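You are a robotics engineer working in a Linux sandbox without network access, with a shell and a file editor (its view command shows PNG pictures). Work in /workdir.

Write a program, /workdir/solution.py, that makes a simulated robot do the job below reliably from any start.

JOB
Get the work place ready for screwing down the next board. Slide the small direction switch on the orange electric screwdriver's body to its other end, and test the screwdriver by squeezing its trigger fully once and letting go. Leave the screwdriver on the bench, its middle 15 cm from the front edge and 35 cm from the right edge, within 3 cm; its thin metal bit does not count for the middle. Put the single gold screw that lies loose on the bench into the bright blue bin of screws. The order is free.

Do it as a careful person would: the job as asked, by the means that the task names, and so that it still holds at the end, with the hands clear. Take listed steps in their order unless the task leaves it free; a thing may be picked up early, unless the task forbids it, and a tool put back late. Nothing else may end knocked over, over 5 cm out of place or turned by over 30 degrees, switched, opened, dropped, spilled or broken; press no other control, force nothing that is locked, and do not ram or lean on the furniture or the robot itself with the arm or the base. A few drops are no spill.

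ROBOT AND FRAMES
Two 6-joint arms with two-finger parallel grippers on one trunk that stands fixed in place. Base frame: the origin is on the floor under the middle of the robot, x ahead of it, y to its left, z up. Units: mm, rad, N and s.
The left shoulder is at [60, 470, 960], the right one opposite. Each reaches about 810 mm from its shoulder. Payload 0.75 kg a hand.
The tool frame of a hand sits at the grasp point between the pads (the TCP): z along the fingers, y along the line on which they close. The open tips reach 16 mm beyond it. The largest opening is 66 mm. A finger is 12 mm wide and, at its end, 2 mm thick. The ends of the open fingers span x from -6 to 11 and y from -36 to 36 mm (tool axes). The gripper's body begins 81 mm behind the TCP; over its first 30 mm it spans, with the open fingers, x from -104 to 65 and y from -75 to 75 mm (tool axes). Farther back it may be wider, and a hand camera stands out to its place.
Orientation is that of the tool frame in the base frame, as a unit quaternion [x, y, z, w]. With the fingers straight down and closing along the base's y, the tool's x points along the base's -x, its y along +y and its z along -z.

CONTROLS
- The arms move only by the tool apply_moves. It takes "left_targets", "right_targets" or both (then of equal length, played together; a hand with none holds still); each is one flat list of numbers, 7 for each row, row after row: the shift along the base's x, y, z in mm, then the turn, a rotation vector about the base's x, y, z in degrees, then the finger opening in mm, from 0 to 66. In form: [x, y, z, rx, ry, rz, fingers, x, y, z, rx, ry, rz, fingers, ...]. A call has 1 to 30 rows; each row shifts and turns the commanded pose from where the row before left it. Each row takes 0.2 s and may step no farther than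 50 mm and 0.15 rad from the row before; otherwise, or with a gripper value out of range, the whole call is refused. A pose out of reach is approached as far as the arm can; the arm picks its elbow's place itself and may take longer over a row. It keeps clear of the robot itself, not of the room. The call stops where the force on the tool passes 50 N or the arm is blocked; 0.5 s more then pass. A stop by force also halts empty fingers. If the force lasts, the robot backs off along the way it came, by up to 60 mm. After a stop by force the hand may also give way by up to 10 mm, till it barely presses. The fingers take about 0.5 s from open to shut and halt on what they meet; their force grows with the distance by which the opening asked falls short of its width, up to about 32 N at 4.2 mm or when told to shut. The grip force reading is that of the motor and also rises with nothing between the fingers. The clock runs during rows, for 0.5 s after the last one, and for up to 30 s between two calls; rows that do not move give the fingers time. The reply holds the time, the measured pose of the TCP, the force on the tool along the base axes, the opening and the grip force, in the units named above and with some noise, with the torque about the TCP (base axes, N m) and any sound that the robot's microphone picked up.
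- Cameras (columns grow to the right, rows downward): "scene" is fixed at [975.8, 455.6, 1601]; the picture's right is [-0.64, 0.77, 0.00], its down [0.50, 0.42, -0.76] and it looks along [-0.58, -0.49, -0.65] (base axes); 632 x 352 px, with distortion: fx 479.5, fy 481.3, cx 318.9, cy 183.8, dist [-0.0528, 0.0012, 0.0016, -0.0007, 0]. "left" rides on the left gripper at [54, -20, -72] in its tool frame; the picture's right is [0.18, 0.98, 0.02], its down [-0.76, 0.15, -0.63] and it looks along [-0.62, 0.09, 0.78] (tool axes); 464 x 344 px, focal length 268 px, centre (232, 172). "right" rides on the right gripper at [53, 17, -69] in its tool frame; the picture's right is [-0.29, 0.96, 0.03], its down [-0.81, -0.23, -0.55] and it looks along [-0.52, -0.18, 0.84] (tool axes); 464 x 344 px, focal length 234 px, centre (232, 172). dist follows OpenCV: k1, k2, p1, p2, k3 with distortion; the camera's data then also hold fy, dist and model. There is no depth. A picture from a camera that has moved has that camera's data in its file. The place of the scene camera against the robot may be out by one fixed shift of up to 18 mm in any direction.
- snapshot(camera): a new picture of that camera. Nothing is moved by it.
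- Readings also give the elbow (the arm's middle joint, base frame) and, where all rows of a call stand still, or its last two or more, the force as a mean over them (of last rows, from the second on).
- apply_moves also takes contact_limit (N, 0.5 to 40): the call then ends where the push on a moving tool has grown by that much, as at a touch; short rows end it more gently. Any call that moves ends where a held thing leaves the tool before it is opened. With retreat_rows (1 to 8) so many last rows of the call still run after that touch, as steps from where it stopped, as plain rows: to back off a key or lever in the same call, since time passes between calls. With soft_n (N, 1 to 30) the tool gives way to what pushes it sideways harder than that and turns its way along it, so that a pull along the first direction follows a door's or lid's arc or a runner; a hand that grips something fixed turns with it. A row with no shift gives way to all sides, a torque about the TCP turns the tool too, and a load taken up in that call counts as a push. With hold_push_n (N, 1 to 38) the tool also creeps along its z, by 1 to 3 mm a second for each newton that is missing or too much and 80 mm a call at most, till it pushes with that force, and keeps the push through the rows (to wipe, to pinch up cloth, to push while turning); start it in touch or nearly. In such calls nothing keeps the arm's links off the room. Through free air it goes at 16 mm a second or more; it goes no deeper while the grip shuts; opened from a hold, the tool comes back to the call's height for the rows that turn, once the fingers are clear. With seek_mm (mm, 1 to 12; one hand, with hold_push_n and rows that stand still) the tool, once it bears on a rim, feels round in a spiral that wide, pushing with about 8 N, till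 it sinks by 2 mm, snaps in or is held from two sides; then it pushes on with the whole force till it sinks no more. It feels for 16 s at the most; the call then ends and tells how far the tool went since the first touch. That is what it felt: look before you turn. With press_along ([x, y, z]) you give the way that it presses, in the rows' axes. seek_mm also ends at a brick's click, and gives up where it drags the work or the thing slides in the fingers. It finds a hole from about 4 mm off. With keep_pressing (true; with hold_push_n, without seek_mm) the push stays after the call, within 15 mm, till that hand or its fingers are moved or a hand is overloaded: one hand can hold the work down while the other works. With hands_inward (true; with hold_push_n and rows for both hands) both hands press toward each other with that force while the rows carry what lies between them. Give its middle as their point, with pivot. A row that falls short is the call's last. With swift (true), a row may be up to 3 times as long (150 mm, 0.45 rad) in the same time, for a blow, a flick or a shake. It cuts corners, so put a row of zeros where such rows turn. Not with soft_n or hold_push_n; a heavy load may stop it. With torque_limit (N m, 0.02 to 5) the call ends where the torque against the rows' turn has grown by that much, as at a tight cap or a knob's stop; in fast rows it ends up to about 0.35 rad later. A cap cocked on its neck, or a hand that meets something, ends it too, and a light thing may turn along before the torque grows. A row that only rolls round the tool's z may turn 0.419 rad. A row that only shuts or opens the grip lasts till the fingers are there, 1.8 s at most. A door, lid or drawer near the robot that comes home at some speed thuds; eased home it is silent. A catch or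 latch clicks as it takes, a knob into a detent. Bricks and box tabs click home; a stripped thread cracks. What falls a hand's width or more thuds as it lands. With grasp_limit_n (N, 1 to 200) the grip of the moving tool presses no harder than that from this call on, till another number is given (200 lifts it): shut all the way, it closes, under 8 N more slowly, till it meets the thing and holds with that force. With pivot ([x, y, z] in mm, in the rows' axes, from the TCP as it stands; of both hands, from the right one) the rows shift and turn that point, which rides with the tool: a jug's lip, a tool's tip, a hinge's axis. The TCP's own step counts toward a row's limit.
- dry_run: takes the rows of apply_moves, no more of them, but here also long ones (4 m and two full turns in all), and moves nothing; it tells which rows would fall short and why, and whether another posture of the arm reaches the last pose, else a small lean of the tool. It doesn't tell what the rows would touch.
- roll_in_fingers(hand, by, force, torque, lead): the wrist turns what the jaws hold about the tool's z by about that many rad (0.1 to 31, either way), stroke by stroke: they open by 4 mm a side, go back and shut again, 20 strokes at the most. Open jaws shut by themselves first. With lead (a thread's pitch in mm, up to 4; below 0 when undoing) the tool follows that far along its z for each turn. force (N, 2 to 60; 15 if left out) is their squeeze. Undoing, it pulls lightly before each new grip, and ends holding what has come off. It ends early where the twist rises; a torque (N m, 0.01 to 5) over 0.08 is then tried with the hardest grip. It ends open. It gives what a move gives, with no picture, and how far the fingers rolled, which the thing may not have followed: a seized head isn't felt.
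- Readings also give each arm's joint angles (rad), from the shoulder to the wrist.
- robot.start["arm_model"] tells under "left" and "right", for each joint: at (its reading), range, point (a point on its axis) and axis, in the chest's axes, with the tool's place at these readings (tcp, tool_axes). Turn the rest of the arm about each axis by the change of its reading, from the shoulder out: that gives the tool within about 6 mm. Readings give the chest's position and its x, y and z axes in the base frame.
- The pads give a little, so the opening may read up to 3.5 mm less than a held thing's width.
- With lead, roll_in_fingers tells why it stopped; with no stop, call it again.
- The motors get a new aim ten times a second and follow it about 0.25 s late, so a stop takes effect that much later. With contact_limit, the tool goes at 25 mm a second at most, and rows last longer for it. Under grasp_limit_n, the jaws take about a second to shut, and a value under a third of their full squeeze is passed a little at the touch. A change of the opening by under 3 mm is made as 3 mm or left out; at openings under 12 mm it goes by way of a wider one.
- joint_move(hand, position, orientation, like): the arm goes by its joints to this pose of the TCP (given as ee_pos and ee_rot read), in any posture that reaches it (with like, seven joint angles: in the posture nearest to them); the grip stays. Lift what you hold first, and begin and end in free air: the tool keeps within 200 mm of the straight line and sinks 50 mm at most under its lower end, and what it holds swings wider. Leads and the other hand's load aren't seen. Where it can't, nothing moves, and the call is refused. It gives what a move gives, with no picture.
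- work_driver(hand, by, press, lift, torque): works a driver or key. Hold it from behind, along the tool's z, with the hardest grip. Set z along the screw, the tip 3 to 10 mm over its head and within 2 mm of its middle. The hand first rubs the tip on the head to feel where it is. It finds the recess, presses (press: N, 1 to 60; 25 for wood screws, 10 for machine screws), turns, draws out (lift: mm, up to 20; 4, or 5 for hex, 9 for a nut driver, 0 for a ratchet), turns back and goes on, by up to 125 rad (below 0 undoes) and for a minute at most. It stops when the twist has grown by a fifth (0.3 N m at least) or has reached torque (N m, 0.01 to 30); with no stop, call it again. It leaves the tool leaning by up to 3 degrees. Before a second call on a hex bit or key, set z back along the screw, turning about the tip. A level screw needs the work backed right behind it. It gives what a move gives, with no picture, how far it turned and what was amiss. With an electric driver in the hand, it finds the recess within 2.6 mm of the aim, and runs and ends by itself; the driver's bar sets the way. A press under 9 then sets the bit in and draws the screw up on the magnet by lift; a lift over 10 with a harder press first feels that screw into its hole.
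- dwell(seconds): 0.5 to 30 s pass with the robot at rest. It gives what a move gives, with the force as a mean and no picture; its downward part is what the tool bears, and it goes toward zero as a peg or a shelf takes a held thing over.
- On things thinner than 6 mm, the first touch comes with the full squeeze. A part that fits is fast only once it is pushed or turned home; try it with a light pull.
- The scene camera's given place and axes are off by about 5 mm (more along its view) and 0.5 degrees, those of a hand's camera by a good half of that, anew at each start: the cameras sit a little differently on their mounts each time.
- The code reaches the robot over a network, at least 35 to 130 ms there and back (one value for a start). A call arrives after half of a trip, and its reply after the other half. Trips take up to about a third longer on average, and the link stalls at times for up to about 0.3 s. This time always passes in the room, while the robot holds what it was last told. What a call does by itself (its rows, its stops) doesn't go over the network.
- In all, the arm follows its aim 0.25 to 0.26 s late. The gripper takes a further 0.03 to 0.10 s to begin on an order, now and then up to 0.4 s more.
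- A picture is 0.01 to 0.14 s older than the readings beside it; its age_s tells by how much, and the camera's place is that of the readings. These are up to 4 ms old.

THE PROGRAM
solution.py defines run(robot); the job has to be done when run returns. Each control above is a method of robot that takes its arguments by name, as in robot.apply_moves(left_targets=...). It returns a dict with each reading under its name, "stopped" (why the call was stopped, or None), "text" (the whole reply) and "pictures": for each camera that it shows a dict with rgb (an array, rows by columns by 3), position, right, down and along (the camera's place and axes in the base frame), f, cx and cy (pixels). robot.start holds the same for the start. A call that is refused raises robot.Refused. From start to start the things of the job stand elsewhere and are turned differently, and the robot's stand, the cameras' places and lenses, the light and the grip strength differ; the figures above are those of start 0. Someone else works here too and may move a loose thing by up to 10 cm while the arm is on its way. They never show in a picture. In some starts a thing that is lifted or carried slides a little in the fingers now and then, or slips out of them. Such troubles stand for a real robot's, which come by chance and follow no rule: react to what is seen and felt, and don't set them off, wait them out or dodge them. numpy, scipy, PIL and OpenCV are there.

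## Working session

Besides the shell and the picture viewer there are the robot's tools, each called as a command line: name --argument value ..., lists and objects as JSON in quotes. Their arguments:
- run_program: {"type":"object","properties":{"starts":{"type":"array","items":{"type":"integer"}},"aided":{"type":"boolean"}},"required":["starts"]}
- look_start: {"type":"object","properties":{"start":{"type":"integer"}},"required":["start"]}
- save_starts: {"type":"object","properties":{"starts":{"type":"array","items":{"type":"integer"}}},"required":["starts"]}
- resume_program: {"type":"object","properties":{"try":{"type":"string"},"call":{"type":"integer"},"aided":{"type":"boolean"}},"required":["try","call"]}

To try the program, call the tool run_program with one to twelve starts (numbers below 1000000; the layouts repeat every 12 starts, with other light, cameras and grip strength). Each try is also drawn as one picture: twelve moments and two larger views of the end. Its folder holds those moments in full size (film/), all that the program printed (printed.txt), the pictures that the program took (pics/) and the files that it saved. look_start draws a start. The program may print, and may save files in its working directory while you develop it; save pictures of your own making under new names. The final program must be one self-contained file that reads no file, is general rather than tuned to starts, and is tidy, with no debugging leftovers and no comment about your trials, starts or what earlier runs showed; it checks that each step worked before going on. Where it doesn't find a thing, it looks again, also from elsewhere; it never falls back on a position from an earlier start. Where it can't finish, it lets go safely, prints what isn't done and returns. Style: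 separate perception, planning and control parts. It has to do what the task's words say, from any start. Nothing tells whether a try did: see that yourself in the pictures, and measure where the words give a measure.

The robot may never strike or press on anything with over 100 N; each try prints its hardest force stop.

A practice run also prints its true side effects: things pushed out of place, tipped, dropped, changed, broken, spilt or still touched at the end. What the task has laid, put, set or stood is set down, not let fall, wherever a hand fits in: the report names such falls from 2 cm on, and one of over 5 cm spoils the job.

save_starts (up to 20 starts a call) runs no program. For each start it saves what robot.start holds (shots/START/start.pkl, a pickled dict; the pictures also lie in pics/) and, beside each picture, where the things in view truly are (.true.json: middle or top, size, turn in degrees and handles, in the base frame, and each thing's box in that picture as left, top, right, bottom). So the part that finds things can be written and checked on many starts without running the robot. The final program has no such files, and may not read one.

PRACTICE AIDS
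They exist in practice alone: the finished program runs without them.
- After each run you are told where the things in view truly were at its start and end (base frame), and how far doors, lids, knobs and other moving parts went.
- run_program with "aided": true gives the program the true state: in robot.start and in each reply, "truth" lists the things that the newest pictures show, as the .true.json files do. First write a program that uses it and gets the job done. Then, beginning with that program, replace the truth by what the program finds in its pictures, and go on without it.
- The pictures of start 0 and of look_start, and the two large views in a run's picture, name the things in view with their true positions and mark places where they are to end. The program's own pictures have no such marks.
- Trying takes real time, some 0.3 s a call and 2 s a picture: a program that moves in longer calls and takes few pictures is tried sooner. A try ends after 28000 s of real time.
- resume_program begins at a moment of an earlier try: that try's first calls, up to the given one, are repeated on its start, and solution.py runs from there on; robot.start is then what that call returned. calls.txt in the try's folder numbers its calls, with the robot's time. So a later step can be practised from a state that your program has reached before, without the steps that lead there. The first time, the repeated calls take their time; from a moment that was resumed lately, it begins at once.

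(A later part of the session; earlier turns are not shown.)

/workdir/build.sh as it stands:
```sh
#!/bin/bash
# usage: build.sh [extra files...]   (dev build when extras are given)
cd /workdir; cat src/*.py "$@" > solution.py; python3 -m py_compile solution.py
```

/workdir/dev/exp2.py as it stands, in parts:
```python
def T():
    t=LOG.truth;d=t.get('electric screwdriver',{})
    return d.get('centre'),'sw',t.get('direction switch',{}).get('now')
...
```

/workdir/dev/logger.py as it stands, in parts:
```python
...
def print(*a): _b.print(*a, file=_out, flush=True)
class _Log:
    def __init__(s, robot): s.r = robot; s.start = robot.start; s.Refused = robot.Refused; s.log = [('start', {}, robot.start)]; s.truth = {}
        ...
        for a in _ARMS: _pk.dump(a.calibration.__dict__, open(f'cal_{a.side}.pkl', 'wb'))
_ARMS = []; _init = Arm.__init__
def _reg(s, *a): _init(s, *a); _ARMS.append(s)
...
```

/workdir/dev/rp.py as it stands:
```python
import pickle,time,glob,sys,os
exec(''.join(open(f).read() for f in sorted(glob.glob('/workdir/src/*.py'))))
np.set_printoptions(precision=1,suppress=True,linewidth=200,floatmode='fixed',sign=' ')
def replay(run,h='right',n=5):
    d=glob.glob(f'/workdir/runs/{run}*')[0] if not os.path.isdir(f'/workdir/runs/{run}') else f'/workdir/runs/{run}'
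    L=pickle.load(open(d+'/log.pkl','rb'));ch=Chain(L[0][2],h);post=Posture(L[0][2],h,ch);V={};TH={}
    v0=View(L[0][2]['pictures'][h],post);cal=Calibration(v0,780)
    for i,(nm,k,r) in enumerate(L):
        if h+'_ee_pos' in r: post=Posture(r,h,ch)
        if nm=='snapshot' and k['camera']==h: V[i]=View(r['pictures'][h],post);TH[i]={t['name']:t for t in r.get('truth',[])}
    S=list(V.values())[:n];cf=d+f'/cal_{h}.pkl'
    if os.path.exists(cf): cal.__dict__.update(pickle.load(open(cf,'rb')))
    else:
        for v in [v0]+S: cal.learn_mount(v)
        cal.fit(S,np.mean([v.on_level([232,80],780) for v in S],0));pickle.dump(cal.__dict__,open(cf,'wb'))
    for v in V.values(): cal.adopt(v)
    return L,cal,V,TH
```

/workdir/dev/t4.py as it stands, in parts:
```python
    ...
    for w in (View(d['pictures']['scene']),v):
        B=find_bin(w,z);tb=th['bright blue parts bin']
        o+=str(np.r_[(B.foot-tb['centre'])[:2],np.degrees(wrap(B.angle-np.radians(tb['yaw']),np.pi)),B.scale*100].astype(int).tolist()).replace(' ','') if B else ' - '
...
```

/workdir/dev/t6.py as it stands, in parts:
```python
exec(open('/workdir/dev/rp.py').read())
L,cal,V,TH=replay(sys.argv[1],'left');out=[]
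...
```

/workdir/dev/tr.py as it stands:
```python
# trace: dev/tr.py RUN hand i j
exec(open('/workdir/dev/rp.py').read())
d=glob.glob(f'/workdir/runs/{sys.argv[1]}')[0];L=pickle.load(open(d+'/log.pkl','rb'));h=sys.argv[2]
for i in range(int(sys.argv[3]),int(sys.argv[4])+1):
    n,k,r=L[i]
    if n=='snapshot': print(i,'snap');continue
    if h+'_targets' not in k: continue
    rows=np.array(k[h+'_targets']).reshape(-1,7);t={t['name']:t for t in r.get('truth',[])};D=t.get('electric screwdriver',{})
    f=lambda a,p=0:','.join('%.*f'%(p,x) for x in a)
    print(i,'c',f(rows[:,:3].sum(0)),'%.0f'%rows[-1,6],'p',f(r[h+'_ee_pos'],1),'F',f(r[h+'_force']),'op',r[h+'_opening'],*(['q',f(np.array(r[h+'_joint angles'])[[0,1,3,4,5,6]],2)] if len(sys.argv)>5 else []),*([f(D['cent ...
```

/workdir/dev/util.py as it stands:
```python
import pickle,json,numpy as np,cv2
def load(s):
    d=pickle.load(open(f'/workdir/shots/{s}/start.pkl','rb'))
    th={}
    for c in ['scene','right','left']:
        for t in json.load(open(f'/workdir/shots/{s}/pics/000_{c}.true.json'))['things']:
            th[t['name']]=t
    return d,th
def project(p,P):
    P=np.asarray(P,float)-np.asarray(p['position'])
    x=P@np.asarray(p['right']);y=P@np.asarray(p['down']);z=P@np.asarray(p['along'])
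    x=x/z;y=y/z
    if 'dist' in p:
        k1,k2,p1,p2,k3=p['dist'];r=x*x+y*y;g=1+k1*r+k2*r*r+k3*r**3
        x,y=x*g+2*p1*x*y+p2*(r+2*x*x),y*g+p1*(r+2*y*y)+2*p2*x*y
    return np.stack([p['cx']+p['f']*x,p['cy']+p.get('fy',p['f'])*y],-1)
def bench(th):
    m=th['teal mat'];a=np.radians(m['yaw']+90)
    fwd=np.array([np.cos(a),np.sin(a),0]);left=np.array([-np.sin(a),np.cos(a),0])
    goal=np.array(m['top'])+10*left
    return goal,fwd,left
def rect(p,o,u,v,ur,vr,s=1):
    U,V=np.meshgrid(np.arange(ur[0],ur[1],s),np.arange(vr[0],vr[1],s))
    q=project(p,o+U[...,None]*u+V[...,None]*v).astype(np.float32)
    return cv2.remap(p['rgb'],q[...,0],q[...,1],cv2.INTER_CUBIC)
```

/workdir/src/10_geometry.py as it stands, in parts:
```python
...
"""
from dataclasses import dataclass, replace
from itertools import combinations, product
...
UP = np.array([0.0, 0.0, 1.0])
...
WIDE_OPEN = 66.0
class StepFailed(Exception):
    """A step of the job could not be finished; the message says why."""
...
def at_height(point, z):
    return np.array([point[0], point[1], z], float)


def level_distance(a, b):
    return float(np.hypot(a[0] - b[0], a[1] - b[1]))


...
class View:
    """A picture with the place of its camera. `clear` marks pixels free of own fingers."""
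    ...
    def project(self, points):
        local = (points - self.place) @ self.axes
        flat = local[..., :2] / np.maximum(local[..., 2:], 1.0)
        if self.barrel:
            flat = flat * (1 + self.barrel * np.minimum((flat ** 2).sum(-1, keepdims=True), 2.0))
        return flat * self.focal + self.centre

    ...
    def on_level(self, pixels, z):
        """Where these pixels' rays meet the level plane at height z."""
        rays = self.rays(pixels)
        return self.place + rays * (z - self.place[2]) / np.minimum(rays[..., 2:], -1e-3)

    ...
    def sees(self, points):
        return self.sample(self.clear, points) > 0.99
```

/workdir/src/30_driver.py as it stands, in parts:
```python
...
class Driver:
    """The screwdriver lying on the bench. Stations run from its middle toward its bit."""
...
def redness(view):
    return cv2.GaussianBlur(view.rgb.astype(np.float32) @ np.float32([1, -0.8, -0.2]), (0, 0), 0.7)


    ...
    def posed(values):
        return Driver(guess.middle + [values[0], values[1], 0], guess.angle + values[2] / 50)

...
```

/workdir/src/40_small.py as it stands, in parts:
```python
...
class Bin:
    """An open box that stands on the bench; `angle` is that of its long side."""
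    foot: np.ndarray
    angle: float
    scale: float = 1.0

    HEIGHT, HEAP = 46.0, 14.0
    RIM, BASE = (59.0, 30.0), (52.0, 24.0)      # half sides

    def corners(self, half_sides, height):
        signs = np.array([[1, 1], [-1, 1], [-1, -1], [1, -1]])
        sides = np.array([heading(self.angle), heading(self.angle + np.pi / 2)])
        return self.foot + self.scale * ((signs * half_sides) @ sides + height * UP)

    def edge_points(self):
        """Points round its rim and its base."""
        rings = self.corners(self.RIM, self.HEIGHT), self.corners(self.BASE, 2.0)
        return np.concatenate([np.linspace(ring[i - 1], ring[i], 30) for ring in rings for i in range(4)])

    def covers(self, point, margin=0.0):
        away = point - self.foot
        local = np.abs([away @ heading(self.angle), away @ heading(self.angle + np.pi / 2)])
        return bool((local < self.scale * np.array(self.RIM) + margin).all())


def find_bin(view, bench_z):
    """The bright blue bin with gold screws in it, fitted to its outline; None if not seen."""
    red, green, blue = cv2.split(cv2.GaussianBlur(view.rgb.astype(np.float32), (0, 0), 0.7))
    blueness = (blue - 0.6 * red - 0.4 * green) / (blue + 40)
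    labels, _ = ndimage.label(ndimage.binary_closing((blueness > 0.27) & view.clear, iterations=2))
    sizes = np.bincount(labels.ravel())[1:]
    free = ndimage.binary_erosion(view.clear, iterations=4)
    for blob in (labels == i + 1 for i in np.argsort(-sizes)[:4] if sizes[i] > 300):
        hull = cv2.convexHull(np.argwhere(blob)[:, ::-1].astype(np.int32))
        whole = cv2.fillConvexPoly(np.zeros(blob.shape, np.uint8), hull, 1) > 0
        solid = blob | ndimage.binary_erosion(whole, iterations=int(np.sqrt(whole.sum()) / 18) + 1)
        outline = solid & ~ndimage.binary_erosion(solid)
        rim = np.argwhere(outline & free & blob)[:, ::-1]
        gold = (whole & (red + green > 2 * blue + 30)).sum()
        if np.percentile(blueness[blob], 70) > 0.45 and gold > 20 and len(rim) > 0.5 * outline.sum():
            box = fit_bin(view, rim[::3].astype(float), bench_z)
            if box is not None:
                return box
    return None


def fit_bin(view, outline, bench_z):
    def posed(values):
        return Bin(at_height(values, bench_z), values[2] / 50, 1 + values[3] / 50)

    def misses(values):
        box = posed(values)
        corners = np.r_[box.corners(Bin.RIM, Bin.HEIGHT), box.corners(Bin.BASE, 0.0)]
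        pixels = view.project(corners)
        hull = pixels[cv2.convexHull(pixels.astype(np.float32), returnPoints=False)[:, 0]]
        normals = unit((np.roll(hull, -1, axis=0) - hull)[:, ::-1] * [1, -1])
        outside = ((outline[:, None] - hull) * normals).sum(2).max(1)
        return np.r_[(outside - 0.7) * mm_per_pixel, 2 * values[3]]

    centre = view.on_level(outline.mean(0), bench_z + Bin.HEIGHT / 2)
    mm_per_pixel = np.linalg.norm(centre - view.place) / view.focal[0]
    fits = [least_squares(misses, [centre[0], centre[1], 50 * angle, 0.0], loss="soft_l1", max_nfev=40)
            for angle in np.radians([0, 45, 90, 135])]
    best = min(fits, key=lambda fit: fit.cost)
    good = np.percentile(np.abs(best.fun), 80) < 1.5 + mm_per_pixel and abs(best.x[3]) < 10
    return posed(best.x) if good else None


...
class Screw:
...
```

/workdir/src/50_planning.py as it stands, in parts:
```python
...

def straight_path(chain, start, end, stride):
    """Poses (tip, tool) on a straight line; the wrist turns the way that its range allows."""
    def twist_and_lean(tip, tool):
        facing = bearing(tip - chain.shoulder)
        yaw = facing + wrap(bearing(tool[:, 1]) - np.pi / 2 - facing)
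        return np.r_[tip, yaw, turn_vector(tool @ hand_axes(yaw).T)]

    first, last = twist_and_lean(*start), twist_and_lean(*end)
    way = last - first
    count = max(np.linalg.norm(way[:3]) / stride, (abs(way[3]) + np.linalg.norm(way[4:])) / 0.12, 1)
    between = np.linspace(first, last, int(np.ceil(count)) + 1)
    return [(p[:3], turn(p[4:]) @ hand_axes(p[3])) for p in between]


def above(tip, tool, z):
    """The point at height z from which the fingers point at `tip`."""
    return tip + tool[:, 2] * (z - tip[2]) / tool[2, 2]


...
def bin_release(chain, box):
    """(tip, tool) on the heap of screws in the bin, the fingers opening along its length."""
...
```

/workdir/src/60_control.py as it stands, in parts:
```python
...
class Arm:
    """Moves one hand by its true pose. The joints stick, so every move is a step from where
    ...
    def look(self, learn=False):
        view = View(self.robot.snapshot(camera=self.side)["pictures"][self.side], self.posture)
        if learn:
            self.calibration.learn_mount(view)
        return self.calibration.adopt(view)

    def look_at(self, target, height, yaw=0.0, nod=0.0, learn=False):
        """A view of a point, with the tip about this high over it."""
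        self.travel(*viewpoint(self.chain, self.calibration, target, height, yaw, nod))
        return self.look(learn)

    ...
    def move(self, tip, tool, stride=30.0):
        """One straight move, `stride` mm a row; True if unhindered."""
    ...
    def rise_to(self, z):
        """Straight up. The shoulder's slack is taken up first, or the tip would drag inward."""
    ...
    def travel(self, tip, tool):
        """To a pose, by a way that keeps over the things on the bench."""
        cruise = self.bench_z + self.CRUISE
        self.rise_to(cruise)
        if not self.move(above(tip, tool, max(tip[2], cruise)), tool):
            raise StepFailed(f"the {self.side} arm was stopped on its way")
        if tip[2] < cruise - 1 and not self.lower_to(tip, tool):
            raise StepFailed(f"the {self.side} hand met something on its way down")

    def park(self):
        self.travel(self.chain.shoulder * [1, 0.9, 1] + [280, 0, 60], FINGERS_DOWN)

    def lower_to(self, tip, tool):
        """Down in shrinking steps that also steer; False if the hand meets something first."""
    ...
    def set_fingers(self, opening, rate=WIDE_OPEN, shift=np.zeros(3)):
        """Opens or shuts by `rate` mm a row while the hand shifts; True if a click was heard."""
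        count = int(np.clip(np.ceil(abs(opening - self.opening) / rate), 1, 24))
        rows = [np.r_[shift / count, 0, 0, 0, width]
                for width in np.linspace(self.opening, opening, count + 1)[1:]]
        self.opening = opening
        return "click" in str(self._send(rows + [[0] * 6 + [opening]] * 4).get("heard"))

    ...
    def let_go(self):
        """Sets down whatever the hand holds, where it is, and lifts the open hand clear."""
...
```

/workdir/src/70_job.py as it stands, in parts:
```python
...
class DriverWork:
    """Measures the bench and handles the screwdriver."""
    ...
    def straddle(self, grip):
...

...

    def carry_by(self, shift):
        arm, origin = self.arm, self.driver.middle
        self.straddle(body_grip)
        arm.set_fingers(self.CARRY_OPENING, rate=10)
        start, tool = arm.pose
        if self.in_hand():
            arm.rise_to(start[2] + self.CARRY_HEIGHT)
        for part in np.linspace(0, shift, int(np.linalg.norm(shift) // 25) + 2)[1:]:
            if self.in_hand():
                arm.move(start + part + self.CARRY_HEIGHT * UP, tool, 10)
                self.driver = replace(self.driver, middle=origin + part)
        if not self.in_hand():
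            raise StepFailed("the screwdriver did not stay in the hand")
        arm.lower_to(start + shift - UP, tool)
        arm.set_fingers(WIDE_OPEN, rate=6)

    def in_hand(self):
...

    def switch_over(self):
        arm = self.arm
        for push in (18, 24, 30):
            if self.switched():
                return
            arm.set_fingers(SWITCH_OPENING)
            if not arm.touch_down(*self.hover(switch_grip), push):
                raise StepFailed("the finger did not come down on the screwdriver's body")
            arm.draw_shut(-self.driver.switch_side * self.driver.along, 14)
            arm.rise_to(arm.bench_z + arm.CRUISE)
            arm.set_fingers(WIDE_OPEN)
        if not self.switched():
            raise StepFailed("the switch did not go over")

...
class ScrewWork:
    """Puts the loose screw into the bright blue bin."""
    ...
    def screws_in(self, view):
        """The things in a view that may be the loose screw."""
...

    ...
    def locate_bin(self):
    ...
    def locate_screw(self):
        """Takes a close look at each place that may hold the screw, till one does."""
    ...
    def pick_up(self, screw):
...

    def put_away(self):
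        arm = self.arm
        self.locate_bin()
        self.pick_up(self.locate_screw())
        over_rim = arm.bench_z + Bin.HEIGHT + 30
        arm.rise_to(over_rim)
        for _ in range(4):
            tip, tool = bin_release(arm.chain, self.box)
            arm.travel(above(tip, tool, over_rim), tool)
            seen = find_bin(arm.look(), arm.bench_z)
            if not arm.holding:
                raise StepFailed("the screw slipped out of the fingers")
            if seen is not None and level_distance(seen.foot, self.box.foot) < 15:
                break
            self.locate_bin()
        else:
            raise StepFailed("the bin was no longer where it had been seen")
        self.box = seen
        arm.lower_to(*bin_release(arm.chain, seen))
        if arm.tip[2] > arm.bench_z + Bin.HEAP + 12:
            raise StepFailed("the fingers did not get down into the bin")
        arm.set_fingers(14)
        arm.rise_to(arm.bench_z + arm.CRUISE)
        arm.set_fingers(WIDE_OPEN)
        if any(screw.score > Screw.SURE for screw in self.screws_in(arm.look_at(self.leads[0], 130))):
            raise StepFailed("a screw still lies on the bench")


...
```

View /workdir/pics/a.png

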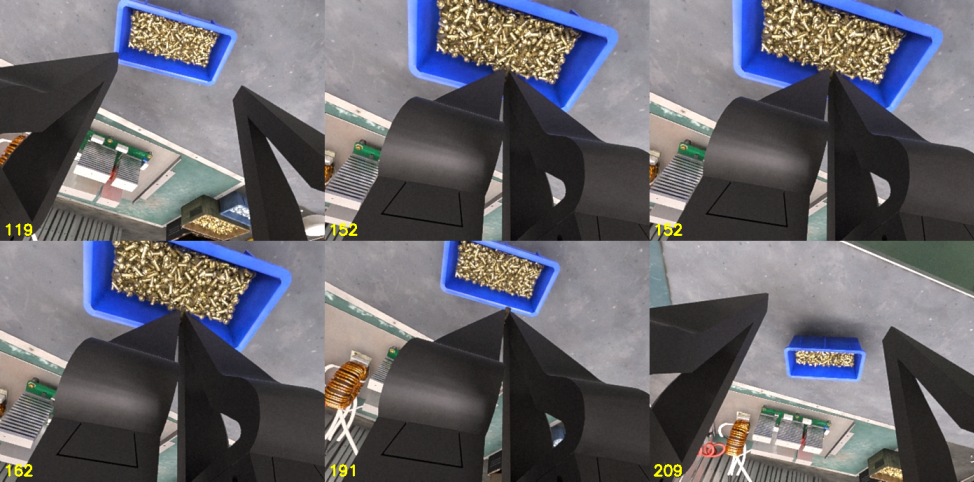

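```bash
cd /workdir && grep -l "long screw" -r shots runs --include=*.json --include=*.txt --include=*.pkl | head; python3 dev/tr.py 011_start2 left 192 202 | cut -c1-60; python3 dev/tr.py 011_start8 left 150 162 | cut -c1-60; ls runs/011_start2 runs/011_start2/film; python3 - <<'E'
import pickle,cv2,numpy as np
L=pickle.load(open('/workdir/runs/011_start2/log.pkl','rb'))
print([[t['centre'] for t in L[i][2]['truth'] if 'stray' in t['name']] for i in range(192,203)])
a=L[191][2]['pictures']['left']['rgb'][:130,130:370];b=L[203][2]['pictures']['left']['rgb'][:130,130:370]
cv2.imwrite('/workdir/pics/a.png',cv2.resize(np.hstack([a,b]),None,fx=3,fy=3,interpolation=cv2.INTER_CUBIC)[...,::-1])
E
```

```text
192 c -0,-0,-96 0 p 518.2,328.3,905.2 F 2,1,6 op 1.7 486,-23
193 c -1,1,-35 0 p 516.1,329.0,867.9 F -3,0,3 op 1.7 486,-23
194 c 1,-0,-10 0 p 517.5,328.3,858.9 F 4,-1,6 op 1.7 486,-23
195 c -0,1,-10 0 p 516.9,328.8,849.5 F 4,-1,6 op 1.7 486,-23
196 c 0,0,-10 0 p 517.7,328.8,845.8 F 5,-2,17 op 1.7 486,-23
197 c 0,0,0 15 p 518.3,326.4,845.4 F 2,-2,14 op 13.9 486,-23
198 c 3,-1,14 15 p 518.3,326.3,845.4 F -1,-2,0 op 13.9 486,-
199 c 0,0,64 15 p 515.9,330.4,895.1 F -2,1,-10 op 14.2 486,-
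200 c 3,-4,15 15 p 518.1,328.1,909.4 F 3,-1,-7 op 14.2 486,-
201 c 0,0,0 66 p 518.6,327.4,911.5 F 4,-0,-5 op 66.0 486,-23
202 c -6,0,64 66 p 517.6,327.9,973.3 F -2,1,-10 op 66.0 486,
150 c -1,-0,-7 0 p 298.8,203.4,870.7 F 2,-1,6 op 4.8 396,-25
151 c -1,1,-5 0 p 297.0,204.0,864.5 F 1,-0,6 op 4.8 396,-253
152 snap
153 c -0,-1,-10 0 p 296.4,202.9,853.9 F 2,-1,6 op 4.8 396,-2
154 c 0,0,-10 0 p 297.2,202.2,845.3 F 2,-1,7 op 4.8 396,-253
155 c -0,1,-10 0 p 297.4,204.1,833.9 F 1,-1,6 op 4.8 396,-25
156 c -0,-1,-10 0 p 297.5,203.5,824.9 F 2,-1,6 op 4.8 396,-2
157 c -1,-0,-10 0 p 296.9,203.1,815.4 F 0,-1,6 op 4.8 396,-2
158 c 0,0,-7 0 p 297.0,203.1,808.9 F 1,-2,8 op 4.8 396,-253,
159 c 0,1,-5 0 p 297.6,203.4,804.7 F 1,-2,10 op 4.8 396,-253
160 c -1,0,-3 0 p 297.1,203.2,802.8 F 0,0,12 op 4.8 396,-253
161 c 0,0,0 14 p 297.0,203.1,803.0 F -1,-1,1 op 13.9 396,-25
162 c 3,-3,11 14 p 296.4,203.9,802.4 F 8,-10,-2 op 13.9 396,
runs/011_start2:
cal_left.pkl
cal_right.pkl
calls.txt
film
film.png
log.pkl
o.txt
pics
printed.txt
solution.py

runs/011_start2/film:
00_0s.png
01_27s.png
02_43s.png
03_65s.png
04_82s.png
05_107s.png
06_132s.png
07_168s.png
08_197s.png
09_245s.png
10_292s.png
11_347s.png
[[[517.0, 327.0, 890.0]], [[514.0, 328.0, 852.0]], [[516.0, 327.0, 843.0]], [[515.0, 328.0, 834.0]], [[516.0, 328.0, 831.0]], [[515.0, 329.0, 807.0]], [[515.0, 329.0, 807.0]], [[515.0, 329.0, 807.0]], [[515.0, 329.0, 807.0]], [[515.0, 329.0, 807.0]], [[515.0, 329.0, 807.0]]]
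```

View /workdir/pics/a.png

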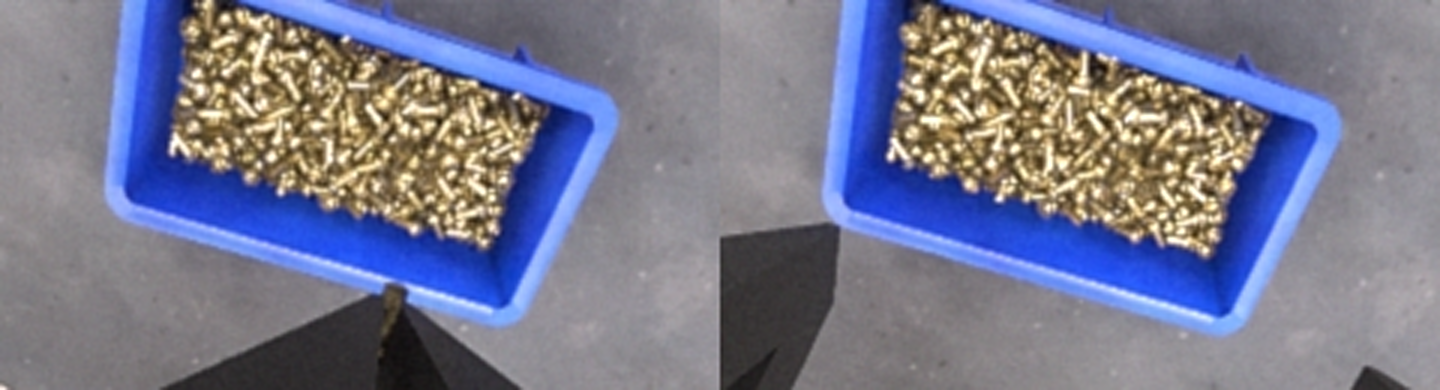

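View /workdir/runs/011_start2/film.png

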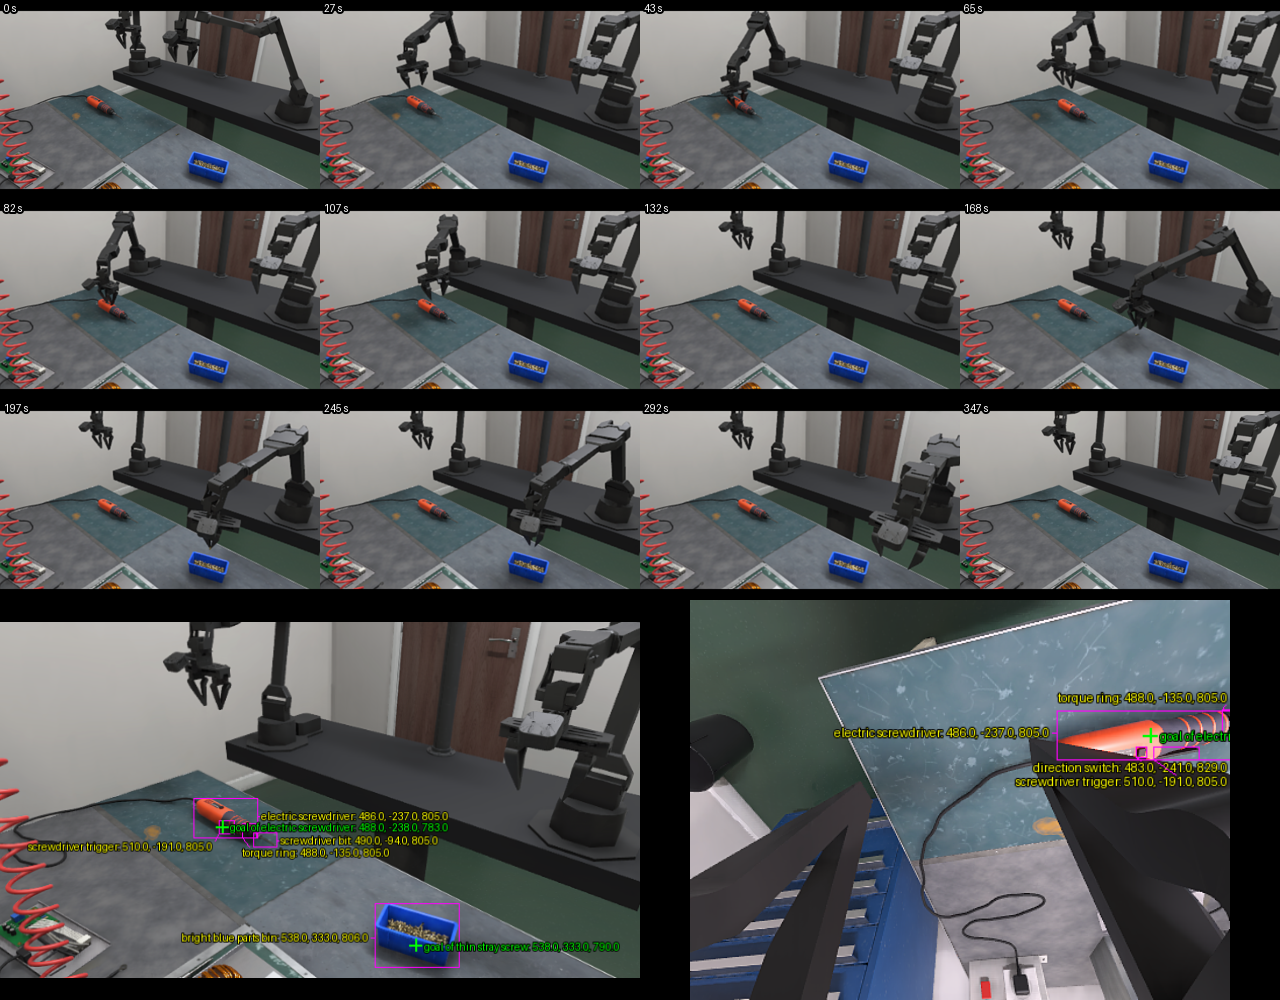

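```bash
cd /workdir && cat > dev/sub.py <<'E'
def sub(p,a,b):
    p='/workdir/src/'+p if not p.startswith('dev') else '/workdir/'+p
    import glob;p=glob.glob(p+'*')[0]
    s=open(p).read();assert s.count(a)==1,(p,s.count(a),a);open(p,'w').write(s.replace(a,b))
def between(p,a,b,new):
    import glob;p=glob.glob('/workdir/src/'+p+'*')[0]
    s=open(p).read();i=s.index(a);j=s.index(b,i) if b else len(s);open(p,'w').write(s[:i]+new+s[j:])
E
python3 - <<'E'
exec(open('/workdir/dev/sub.py').read())
between('40','    labels, _ = ndimage.label(ndimage.binary_closing((blueness','def fit_bin','''    wall, gold = (blueness > 0.27) & view.clear, (red + green > 2 * blue + 30) & view.clear
    free = ndimage.binary_erosion(view.clear, iterations=4)
    for blob in (patch & wall for linked in (wall | gold, wall) for patch in linked_patches(linked, wall)):
        hull = cv2.convexHull(np.argwhere(blob)[:, ::-1].astype(np.int32))
        whole = cv2.fillConvexPoly(np.zeros(blob.shape, np.uint8), hull, 1) > 0
        solid = blob | ndimage.binary_erosion(whole, iterations=int(np.sqrt(whole.sum()) / 18) + 1)
        outline = solid & ~ndimage.binary_erosion(solid)
        rim = np.argwhere(outline & free & blob)[:, ::-1]
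        bright = np.percentile(blueness[blob], 70) > 0.45
        if bright and (whole & gold).sum() > 20 and len(rim) > 0.35 * outline.sum():
            box = fit_bin(view, rim[::3].astype(float), bench_z)
            if box is not None:
                return box
    return None


def linked_patches(mask, counted):
    """The three patches of a mask, small gaps bridged, that hold most of the counted pixels."""
    labels, _ = ndimage.label(ndimage.binary_closing(mask, iterations=2))
    sizes = np.bincount(labels[counted], minlength=1)[1:]
    return [labels == i + 1 for i in np.argsort(-sizes)[:3] if sizes[i] > 300]


''')
sub('40',"46.0, 14.0","46.0, 19.0")
sub('60','''    def park(self):''','''    def carry(self, tip, tool):
        """Level to a pose, in short stretches that keep the height, while the hand holds on."""
        for point, axes in straight_path(self.chain, self.pose, (tip, tool), 25, 0.3)[1:]:
            if self.holding and not self.move(at_height(point, tip[2]), axes, 10):
                break

    def park(self):''')
sub('50','def straight_path(chain, start, end, stride):','def straight_path(chain, start, end, stride, swing=0.12):')
sub('50','/ 0.12, 1)','/ swing, 1)')
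sub('50','"""Poses (tip, tool) on a straight line; the wrist turns the way that its range allows."""','"""Poses (tip, tool) on a straight line, at most `stride` mm and `swing` rad apart. The wrist\n    turns the way that its range allows."""')
between('70','    def carry_by','    def switch_over','''    def carry_by(self, shift):
        arm = self.arm
        self.straddle(body_grip)
        arm.set_fingers(self.CARRY_OPENING, rate=10)
        if abs(arm.posture.opening - 2 * Driver.RADIUS) > 5:
            raise StepFailed("the fingers did not shut on the screwdriver's body")
        start, tool = arm.pose
        arm.rise_to(start[2] + self.CARRY_HEIGHT)
        arm.carry(start + shift + self.CARRY_HEIGHT * UP, tool)
        self.driver = replace(self.driver, middle=self.driver.middle + at_height(arm.tip - start, 0))
        if not arm.holding:
            raise StepFailed("the screwdriver slipped out of the fingers")
        arm.lower_to(start + shift - UP, tool)
        arm.set_fingers(WIDE_OPEN, rate=6)

''')
between('70','    def put_away',None,'''    def bring_over_bin(self):
        arm = self.arm
        over_rim = arm.bench_z + Bin.HEIGHT + 26
        arm.rise_to(over_rim)
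        for go in (arm.carry, arm.travel, arm.travel):
            tip, tool = bin_release(arm.chain, self.box)
            go(above(tip, tool, over_rim), tool)
            if not arm.holding:
                self.leads.insert(0, at_height(arm.tip, arm.bench_z))
                raise StepFailed("the screw slipped out of the fingers")
            seen = find_bin(arm.look(), arm.bench_z)
            if seen is not None and level_distance(seen.foot, self.box.foot) < 15:
                self.box = seen
                return
            self.locate_bin()
        raise StepFailed("the bin was no longer where it had been seen")

    def put_away(self):
        arm = self.arm
        self.locate_bin()
        self.pick_up(self.locate_screw())
        self.bring_over_bin()
        arm.lower_to(*bin_release(arm.chain, self.box))
        if arm.tip[2] > arm.bench_z + Bin.HEAP + 12:
            raise StepFailed("the fingers did not get down into the bin")
        arm.set_fingers(14)
        arm.let_go()
        for place in (self.box.foot, self.leads[0]):
            if any(screw.score > Screw.SURE for screw in self.screws_in(arm.look_at(place, 140))):
                raise StepFailed("a screw still lies on the bench")


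def attempt(arm, step, tries=5):
    """Runs a step till it works, letting go safely after each failure. Gives None if it worked,
    else the last trouble."""
    trouble = None
    for _ in range(tries):
        try:
            step()
            return None
        except (StepFailed, arm.robot.Refused) as error:
            trouble = str(error)
        with suppress(arm.robot.Refused):
            arm.let_go()
    return trouble


def run(robot):
    left, right = Arm(robot, "left"), Arm(robot, "right")
    driver_work = DriverWork(right)
    troubles = {"the whole job": attempt(left, left.park) or attempt(right, driver_work.survey, 2)}
    if driver_work.bench is not None:
        attempt(right, driver_work.place)       # the arm reaches it well there; checked last
        troubles["sliding the switch"] = attempt(right, driver_work.switch_over)
        troubles["testing the trigger"] = attempt(right, driver_work.test_trigger)
        screw_work = ScrewWork(left, driver_work.bench, driver_work.driver)
        troubles["putting the screw into the bin"] = (attempt(right, right.park)
                                                      or attempt(left, screw_work.survey, 2)
                                                      or attempt(left, screw_work.put_away))
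        troubles["taking the left hand clear"] = attempt(left, left.park)
        troubles["laying the screwdriver at its place"] = attempt(right, driver_work.place)
    troubles["taking the right hand clear"] = attempt(right, right.park)
    undone = [f"Not done: {what} ({trouble})." for what, trouble in troubles.items() if trouble]
    print("\\n".join(undone) or "The job is done.")
''')
sub('10','from dataclasses','from contextlib import suppress\nfrom dataclasses')
sub('60','''        if not self.move(above(tip, tool, max(tip[2], cruise)), tool):
            raise StepFailed(f"the {self.side} arm was stopped on its way")''','''        if not self.move(above(tip, tool, max(tip[2], cruise)), tool):
            raise StepFailed(f"the {self.side} arm met or lost something on its way")''')
sub('dev/logger.py','_ARMS = []','''def _sf(s, *a): Exception.__init__(s, *a); print('trouble', len(LOG.log) - 1, *a)
StepFailed.__init__ = _sf
def _spy(cls, name, show):
    f = getattr(cls, name)
    def g(s, *a, **k):
        r = f(s, *a, **k); t = show(s, r)
        if t is not None: print(name, len(LOG.log) - 1, *t)
        return r
    setattr(cls, name, g)
_spy(Calibration, 'fit', lambda s, r: None if r else (r, np.degrees(s.errors[:9]), s.bench_z, len(s.mount_shifts)))
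_ARMS = []''')
E
cat > dev/ev.py <<'E'
# summary of aided dev runs
import pickle,glob,sys,numpy as np,os
n=sys.argv[1] if len(sys.argv)>1 else sorted(os.listdir('/workdir/runs'))[-1][:3]
for d in sorted(glob.glob(f'/workdir/runs/{n}*')):
    L=pickle.load(open(d+'/log.pkl','rb'));T={};moved=[];F=0
    for i,l in enumerate(L):
        for t in l[2].get('truth',[]):
            o=T.get(t['name']);T[t['name']]=t
        for h in ('left','right'):
            if h+'_force' in l[2]: F=max(F,np.linalg.norm(l[2][h+'_force']))
    o=f"{os.path.basename(d)} calls {len(L)} Fmax {F:.0f}"
    if 'teal mat' in T:
        m=T['teal mat'];a=np.radians(m['yaw']+90);e=np.array(T['electric screwdriver']['centre'])-m['top']
        o+=' drv %+.0f,%+.0f'%(e[0]*np.cos(a)+e[1]*np.sin(a),-e[0]*np.sin(a)+e[1]*np.cos(a)-10)
        o+=' dz '+','.join('%+.0f'%(pickle.load(open(d+f'/cal_{h}.pkl','rb'))['bench_z']-m['top'][2]) for h in ('right','left'))
        if 'thin stray screw' in T: o+=' screw %s'%(np.array(T['thin stray screw']['centre'])-T['bright blue parts bin']['centre']+[0,0,23]).astype(int).tolist()
    o+=' trig '+','.join(str(l[2]['right_opening']) for l in L if l[0]=='apply_moves' and l[1].get('right_targets',[1])[-1]==0)
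    lines=open(d+'/o.txt').read().splitlines();c=sum('heard: click' in l for l in lines)
    print(o,'clicks',c,'DONE' if 'The job is done.' in lines else '')
    for l in [l for l in lines if 'heard: click' not in l and l!='The job is done.'][:9]: print('    ',l[:150].replace('; the commanded pose is now the measured one',''))
E
python3 - <<'E'
exec(open('/workdir/dev/rp.py').read())
for r in ('009_start0','009_start7','009_start9','011_start0','011_start2','011_start8','011_start9'):
    L,cal,V,TH=replay(r,'left');o=[]
    for i,v in V.items():
        b=find_bin(v,cal.bench_z);t=TH[i].get('bright blue parts bin')
        if b or t: o.append('%d:%s'%(v.place[2]-cal.bench_z,'%d,%d'%tuple(b.foot[:2]) if b else '-'))
    print(r,' '.join(o[:16]))
# hue of orange vs stain
sys.path.insert(0,'/workdir/dev')
from util import load,bench
A=[]
for s in range(39):
    d,th=load(s);g,f,l=bench(th)
    for c in ('scene','right'):
        v=View(d['pictures'][c]);im=cv2.GaussianBlur(v.rgb.astype(np.float32),(0,0),.7);m=redness(v)>42
        P=v.on_level(np.argwhere(m)[:,::-1],g[2]);h=((im[...,1]-im[...,2])/(im[...,0]-im[...,2]+1e-3))[m]
        st=np.linalg.norm(P-(g+140*f-115*l),axis=1)<40;dr=(np.linalg.norm(P[:,:2]-np.array(th['electric screwdriver']['centre'][:2])+[0,40],axis=1)<50)&~st
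        A.append([np.percentile(h[st],30) if st.sum()>30 else np.nan,np.percentile(h[dr],95) if dr.sum()>100 else np.nan])
np.set_printoptions(precision=2);print(np.nanpercentile(A,[0,10,25,50,90,100],axis=0).T)
E
```

```text
009_start0 333:471,282 332:471,284 310:- 229:- 212:- 169:- 115:- 90:- 90:- 109:- 211:469,283 155:468,282 100:469,281 100:468,283 189:468,282
009_start7 316:315,221 312:315,221 300:- 209:- 196:- 160:320,223 114:- 95:- 94:- 108:318,219 199:315,223 145:314,223 89:- 89:324,236 180:314,223
009_start9 324:453,67 320:451,67 304:449,67 212:451,68 205:452,67 162:452,67 109:- 83:- 83:- 102:- 207:- 148:454,68 91:- 91:- 194:454,68
011_start0 338:468,284 325:- 318:469,284 293:- 264:- 174:- 231:- 257:468,284 204:469,283 112:- 165:467,282 234:-
011_start2 342:540,328 331:539,328 319:- 305:- 254:- 217:- 220:- 256:- 218:- 117:- 168:537,329 270:- 169:537,329 270:- 359:540,328 280:-
011_start8 338:- 328:- 332:291,214 294:- 273:- 213:- 205:- 272:- 202:290,214 110:292,213 162:290,213 222:292,215
011_start9 338:442,108 321:449,72 335:451,66 291:- 275:452,68 211:453,67 204:453,66 250:452,68 202:452,68 105:- 244:454,68 195:452,68 257:452,67 200:451,67 104:446,109 158:454,69
[[-0.06  0.35  0.43  0.50  0.61  0.76]
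 [ 0.14  0.19  0.24  0.28  0.44  0.55]]
```

```bash
cd /workdir && cat > dev/t6.py <<'E'
exec(open('/workdir/dev/rp.py').read())
out=[];_f=fit_bin;_l=least_squares
for a in sys.argv[1:]:
    r,k=a.split(':');L,cal,V,TH=replay(r,'left');k=int(k);i=k if k>50 else list(V)[k]
    v=V[i];im=v.rgb.copy()
    def fit_bin(view,outline,z):
        for p in outline.astype(int): cv2.circle(im,(int(p[0]),int(p[1])),1,(255,0,0))
        return _f(view,outline,z)
    R=[]
    def least_squares(*a,**k): R.append(_l(*a,**k));return R[-1]
    b=find_bin(v,cal.bench_z);print(a,i,b and b.foot,[(int(f.cost),f.nfev,f.x.round().tolist()) for f in R[:4]])
    if b:
        for ring in (b.corners(b.RIM,b.HEIGHT),b.corners(b.BASE,0)): cv2.polylines(im,[np.round(v.project(ring)).astype(np.int32)],True,(0,255,0))
    out.append(im[:200])
out+=[out[0]*0]*(-len(out)%3)
cv2.imwrite('/workdir/pics/a.png',np.vstack([np.hstack(out[i:i+3]) for i in range(0,len(out),3)])[...,::-1])
E
python3 dev/t6.py 011_start2:119 011_start2:156 011_start9:0 011_start8:7 011_start8:0 009_start9:437
```

```text
011_start2:119 119 None [(187, 21, [539.0, 329.0, -64.0, 1.0]), (187, 16, [539.0, 329.0, 93.0, 1.0]), (187, 16, [539.0, 329.0, 93.0, 1.0]), (187, 13, [539.0, 329.0, 93.0, 1.0])]
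011_start2:156 156 None [(1988, 22, [590.0, 353.0, 17.0, 26.0]), (1991, 16, [591.0, 353.0, 18.0, 27.0]), (223, 12, [539.0, 329.0, 93.0, 1.0]), (223, 12, [539.0, 329.0, 93.0, 1.0])]
011_start9:0 112 [ 442.2  108.0  769.9] [(98, 28, [354.0, 77.0, 69.0, 0.0]), (76, 17, [420.0, 48.0, 78.0, 0.0]), (8, 28, [442.0, 108.0, 53.0, 0.0]), (187, 15, [417.0, 56.0, -241.0, -75.0])]
011_start8:7 120 None [(150, 25, [291.0, 214.0, 66.0, 2.0]), (150, 12, [291.0, 214.0, 66.0, 2.0]), (150, 11, [291.0, 214.0, 66.0, 2.0]), (150, 13, [291.0, 214.0, 66.0, 2.0])]
011_start8:0 106 None [(184, 28, [291.0, 215.0, -89.0, -0.0]), (184, 11, [291.0, 215.0, 68.0, -0.0]), (184, 14, [291.0, 215.0, 68.0, -0.0]), (184, 14, [291.0, 215.0, 68.0, -0.0])]
009_start9:437 437 None [(161, 11, [454.0, 68.0, -28.0, 2.0]), (161, 18, [454.0, 68.0, -28.0, 2.0]), (161, 13, [454.0, 68.0, 129.0, 2.0]), (161, 9, [454.0, 68.0, 129.0, 2.0])]
```

View /workdir/pics/a.png

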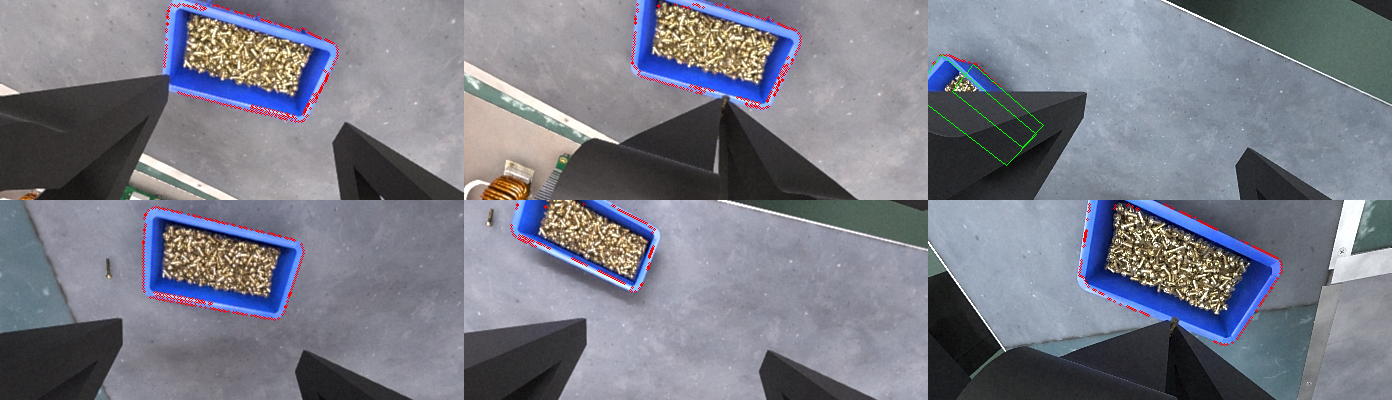

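```bash
cd /workdir && python3 - <<'E'
exec(open('/workdir/dev/sub.py').read())
sub('40',"/ (blue + 40)","/ (np.minimum(blue, 150) + 40)")
sub('40',"solid = blob | ndimage.binary_erosion(whole, iterations=int(np.sqrt(whole.sum()) / 18) + 1)","core = ndimage.binary_erosion(whole, iterations=int(np.sqrt(whole.sum()) / 18) + 1)\n        solid = ndimage.binary_fill_holes(ndimage.binary_closing(blob | core, iterations=2))")
sub('40',"outline & free & blob)","outline & free & ndimage.binary_dilation(blob))")
sub('40','''    good = np.percentile(np.abs(best.fun), 80) < 1.5 + mm_per_pixel and abs(best.x[3]) < 10
    return posed(best.x) if good else None
''','''    box = posed(best.x)
    rim = box.corners(Bin.RIM, Bin.HEIGHT)
    mouth = np.linspace(np.linspace(rim[0], rim[1], 12), np.linspace(rim[3], rim[2], 12), 6)
    close = np.percentile(np.abs(best.fun), 65) < 1.5 + mm_per_pixel and abs(box.scale - 1) < 0.2
    return box if close and view.sees(mouth).mean() > 0.45 else None
''')
E
cat > dev/t7.py <<'E'
exec(open('/workdir/dev/rp.py').read())
for r in sorted(sum([glob.glob('/workdir/runs/'+a+'*') for a in sys.argv[1:]],[])):
    r=os.path.basename(r);L,cal,V,TH=replay(r,'left');o=[]
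    for i,v in V.items():
        b=find_bin(v,cal.bench_z);t=TH[i].get('bright blue parts bin')
        if b or t: o.append('%d:%s'%(v.place[2]-cal.bench_z,('%d,%d'%tuple((b.foot-(t['centre'] if t else 0))[:2])) if b else '-'))
    print(r,' '.join(o[:16]))
E
python3 dev/t7.py 009 011; python3 - <<'E'
exec(open('/workdir/dev/rp.py').read())
sys.path.insert(0,'/workdir/dev')
from util import load
for s in range(39):
    d,th=load(s);B=find_bin(View(d['pictures']['scene']),th['teal mat']['top'][2]);print(int(level_distance(B.foot,th['bright blue parts bin']['centre'])) if B else '-',end=' ')
E
./build.sh dev/logger.py
```

```text
009_start0 333:-4,1 332:-2,2 310:- 229:- 212:- 169:- 115:- 90:- 90:- 109:- 211:-4,1 155:-5,0 100:- 100:- 189:-5,0
009_start7 316:7,5 312:6,6 300:- 209:- 196:- 160:- 114:- 95:- 94:- 108:- 199:6,8 145:5,8 89:- 89:- 180:5,8
009_start9 324:- 320:-4,0 304:-6,0 212:-4,0 205:-3,0 162:-3,0 109:- 83:- 83:- 102:- 207:-2,0 148:-1,1 91:- 91:- 194:-2,0
011_start0 338:-6,2 325:- 318:-4,3 293:- 264:- 174:- 231:- 257:-5,2 204:- 112:- 165:-6,0 234:-
011_start2 342:2,-2 331:2,-3 319:- 305:- 254:- 217:- 220:- 256:0,-4 218:- 117:- 168:0,-4 270:0,-3 169:0,-4 270:0,-3 359:- 280:0,-3
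011_start8 338:-5,3 328:- 332:-7,3 294:- 273:- 213:- 205:- 272:-7,3 202:-8,3 110:- 162:-8,2 222:-6,5
011_start9 338:- 321:-7,4 335:-4,-1 291:- 275:-3,0 211:-2,0 204:-2,-1 250:-3,0 202:-2,0 105:- 244:-2,0 195:-3,0 257:-2,0 200:-3,-1 104:- 158:-2,1
3 12 16 17 4 22 6 25 20 6 14 18 - - 11 19 7 14 20 17 5 25 9 10 - - 22 11 5 20 18 12 18 - 9 7 13 17 4 
```

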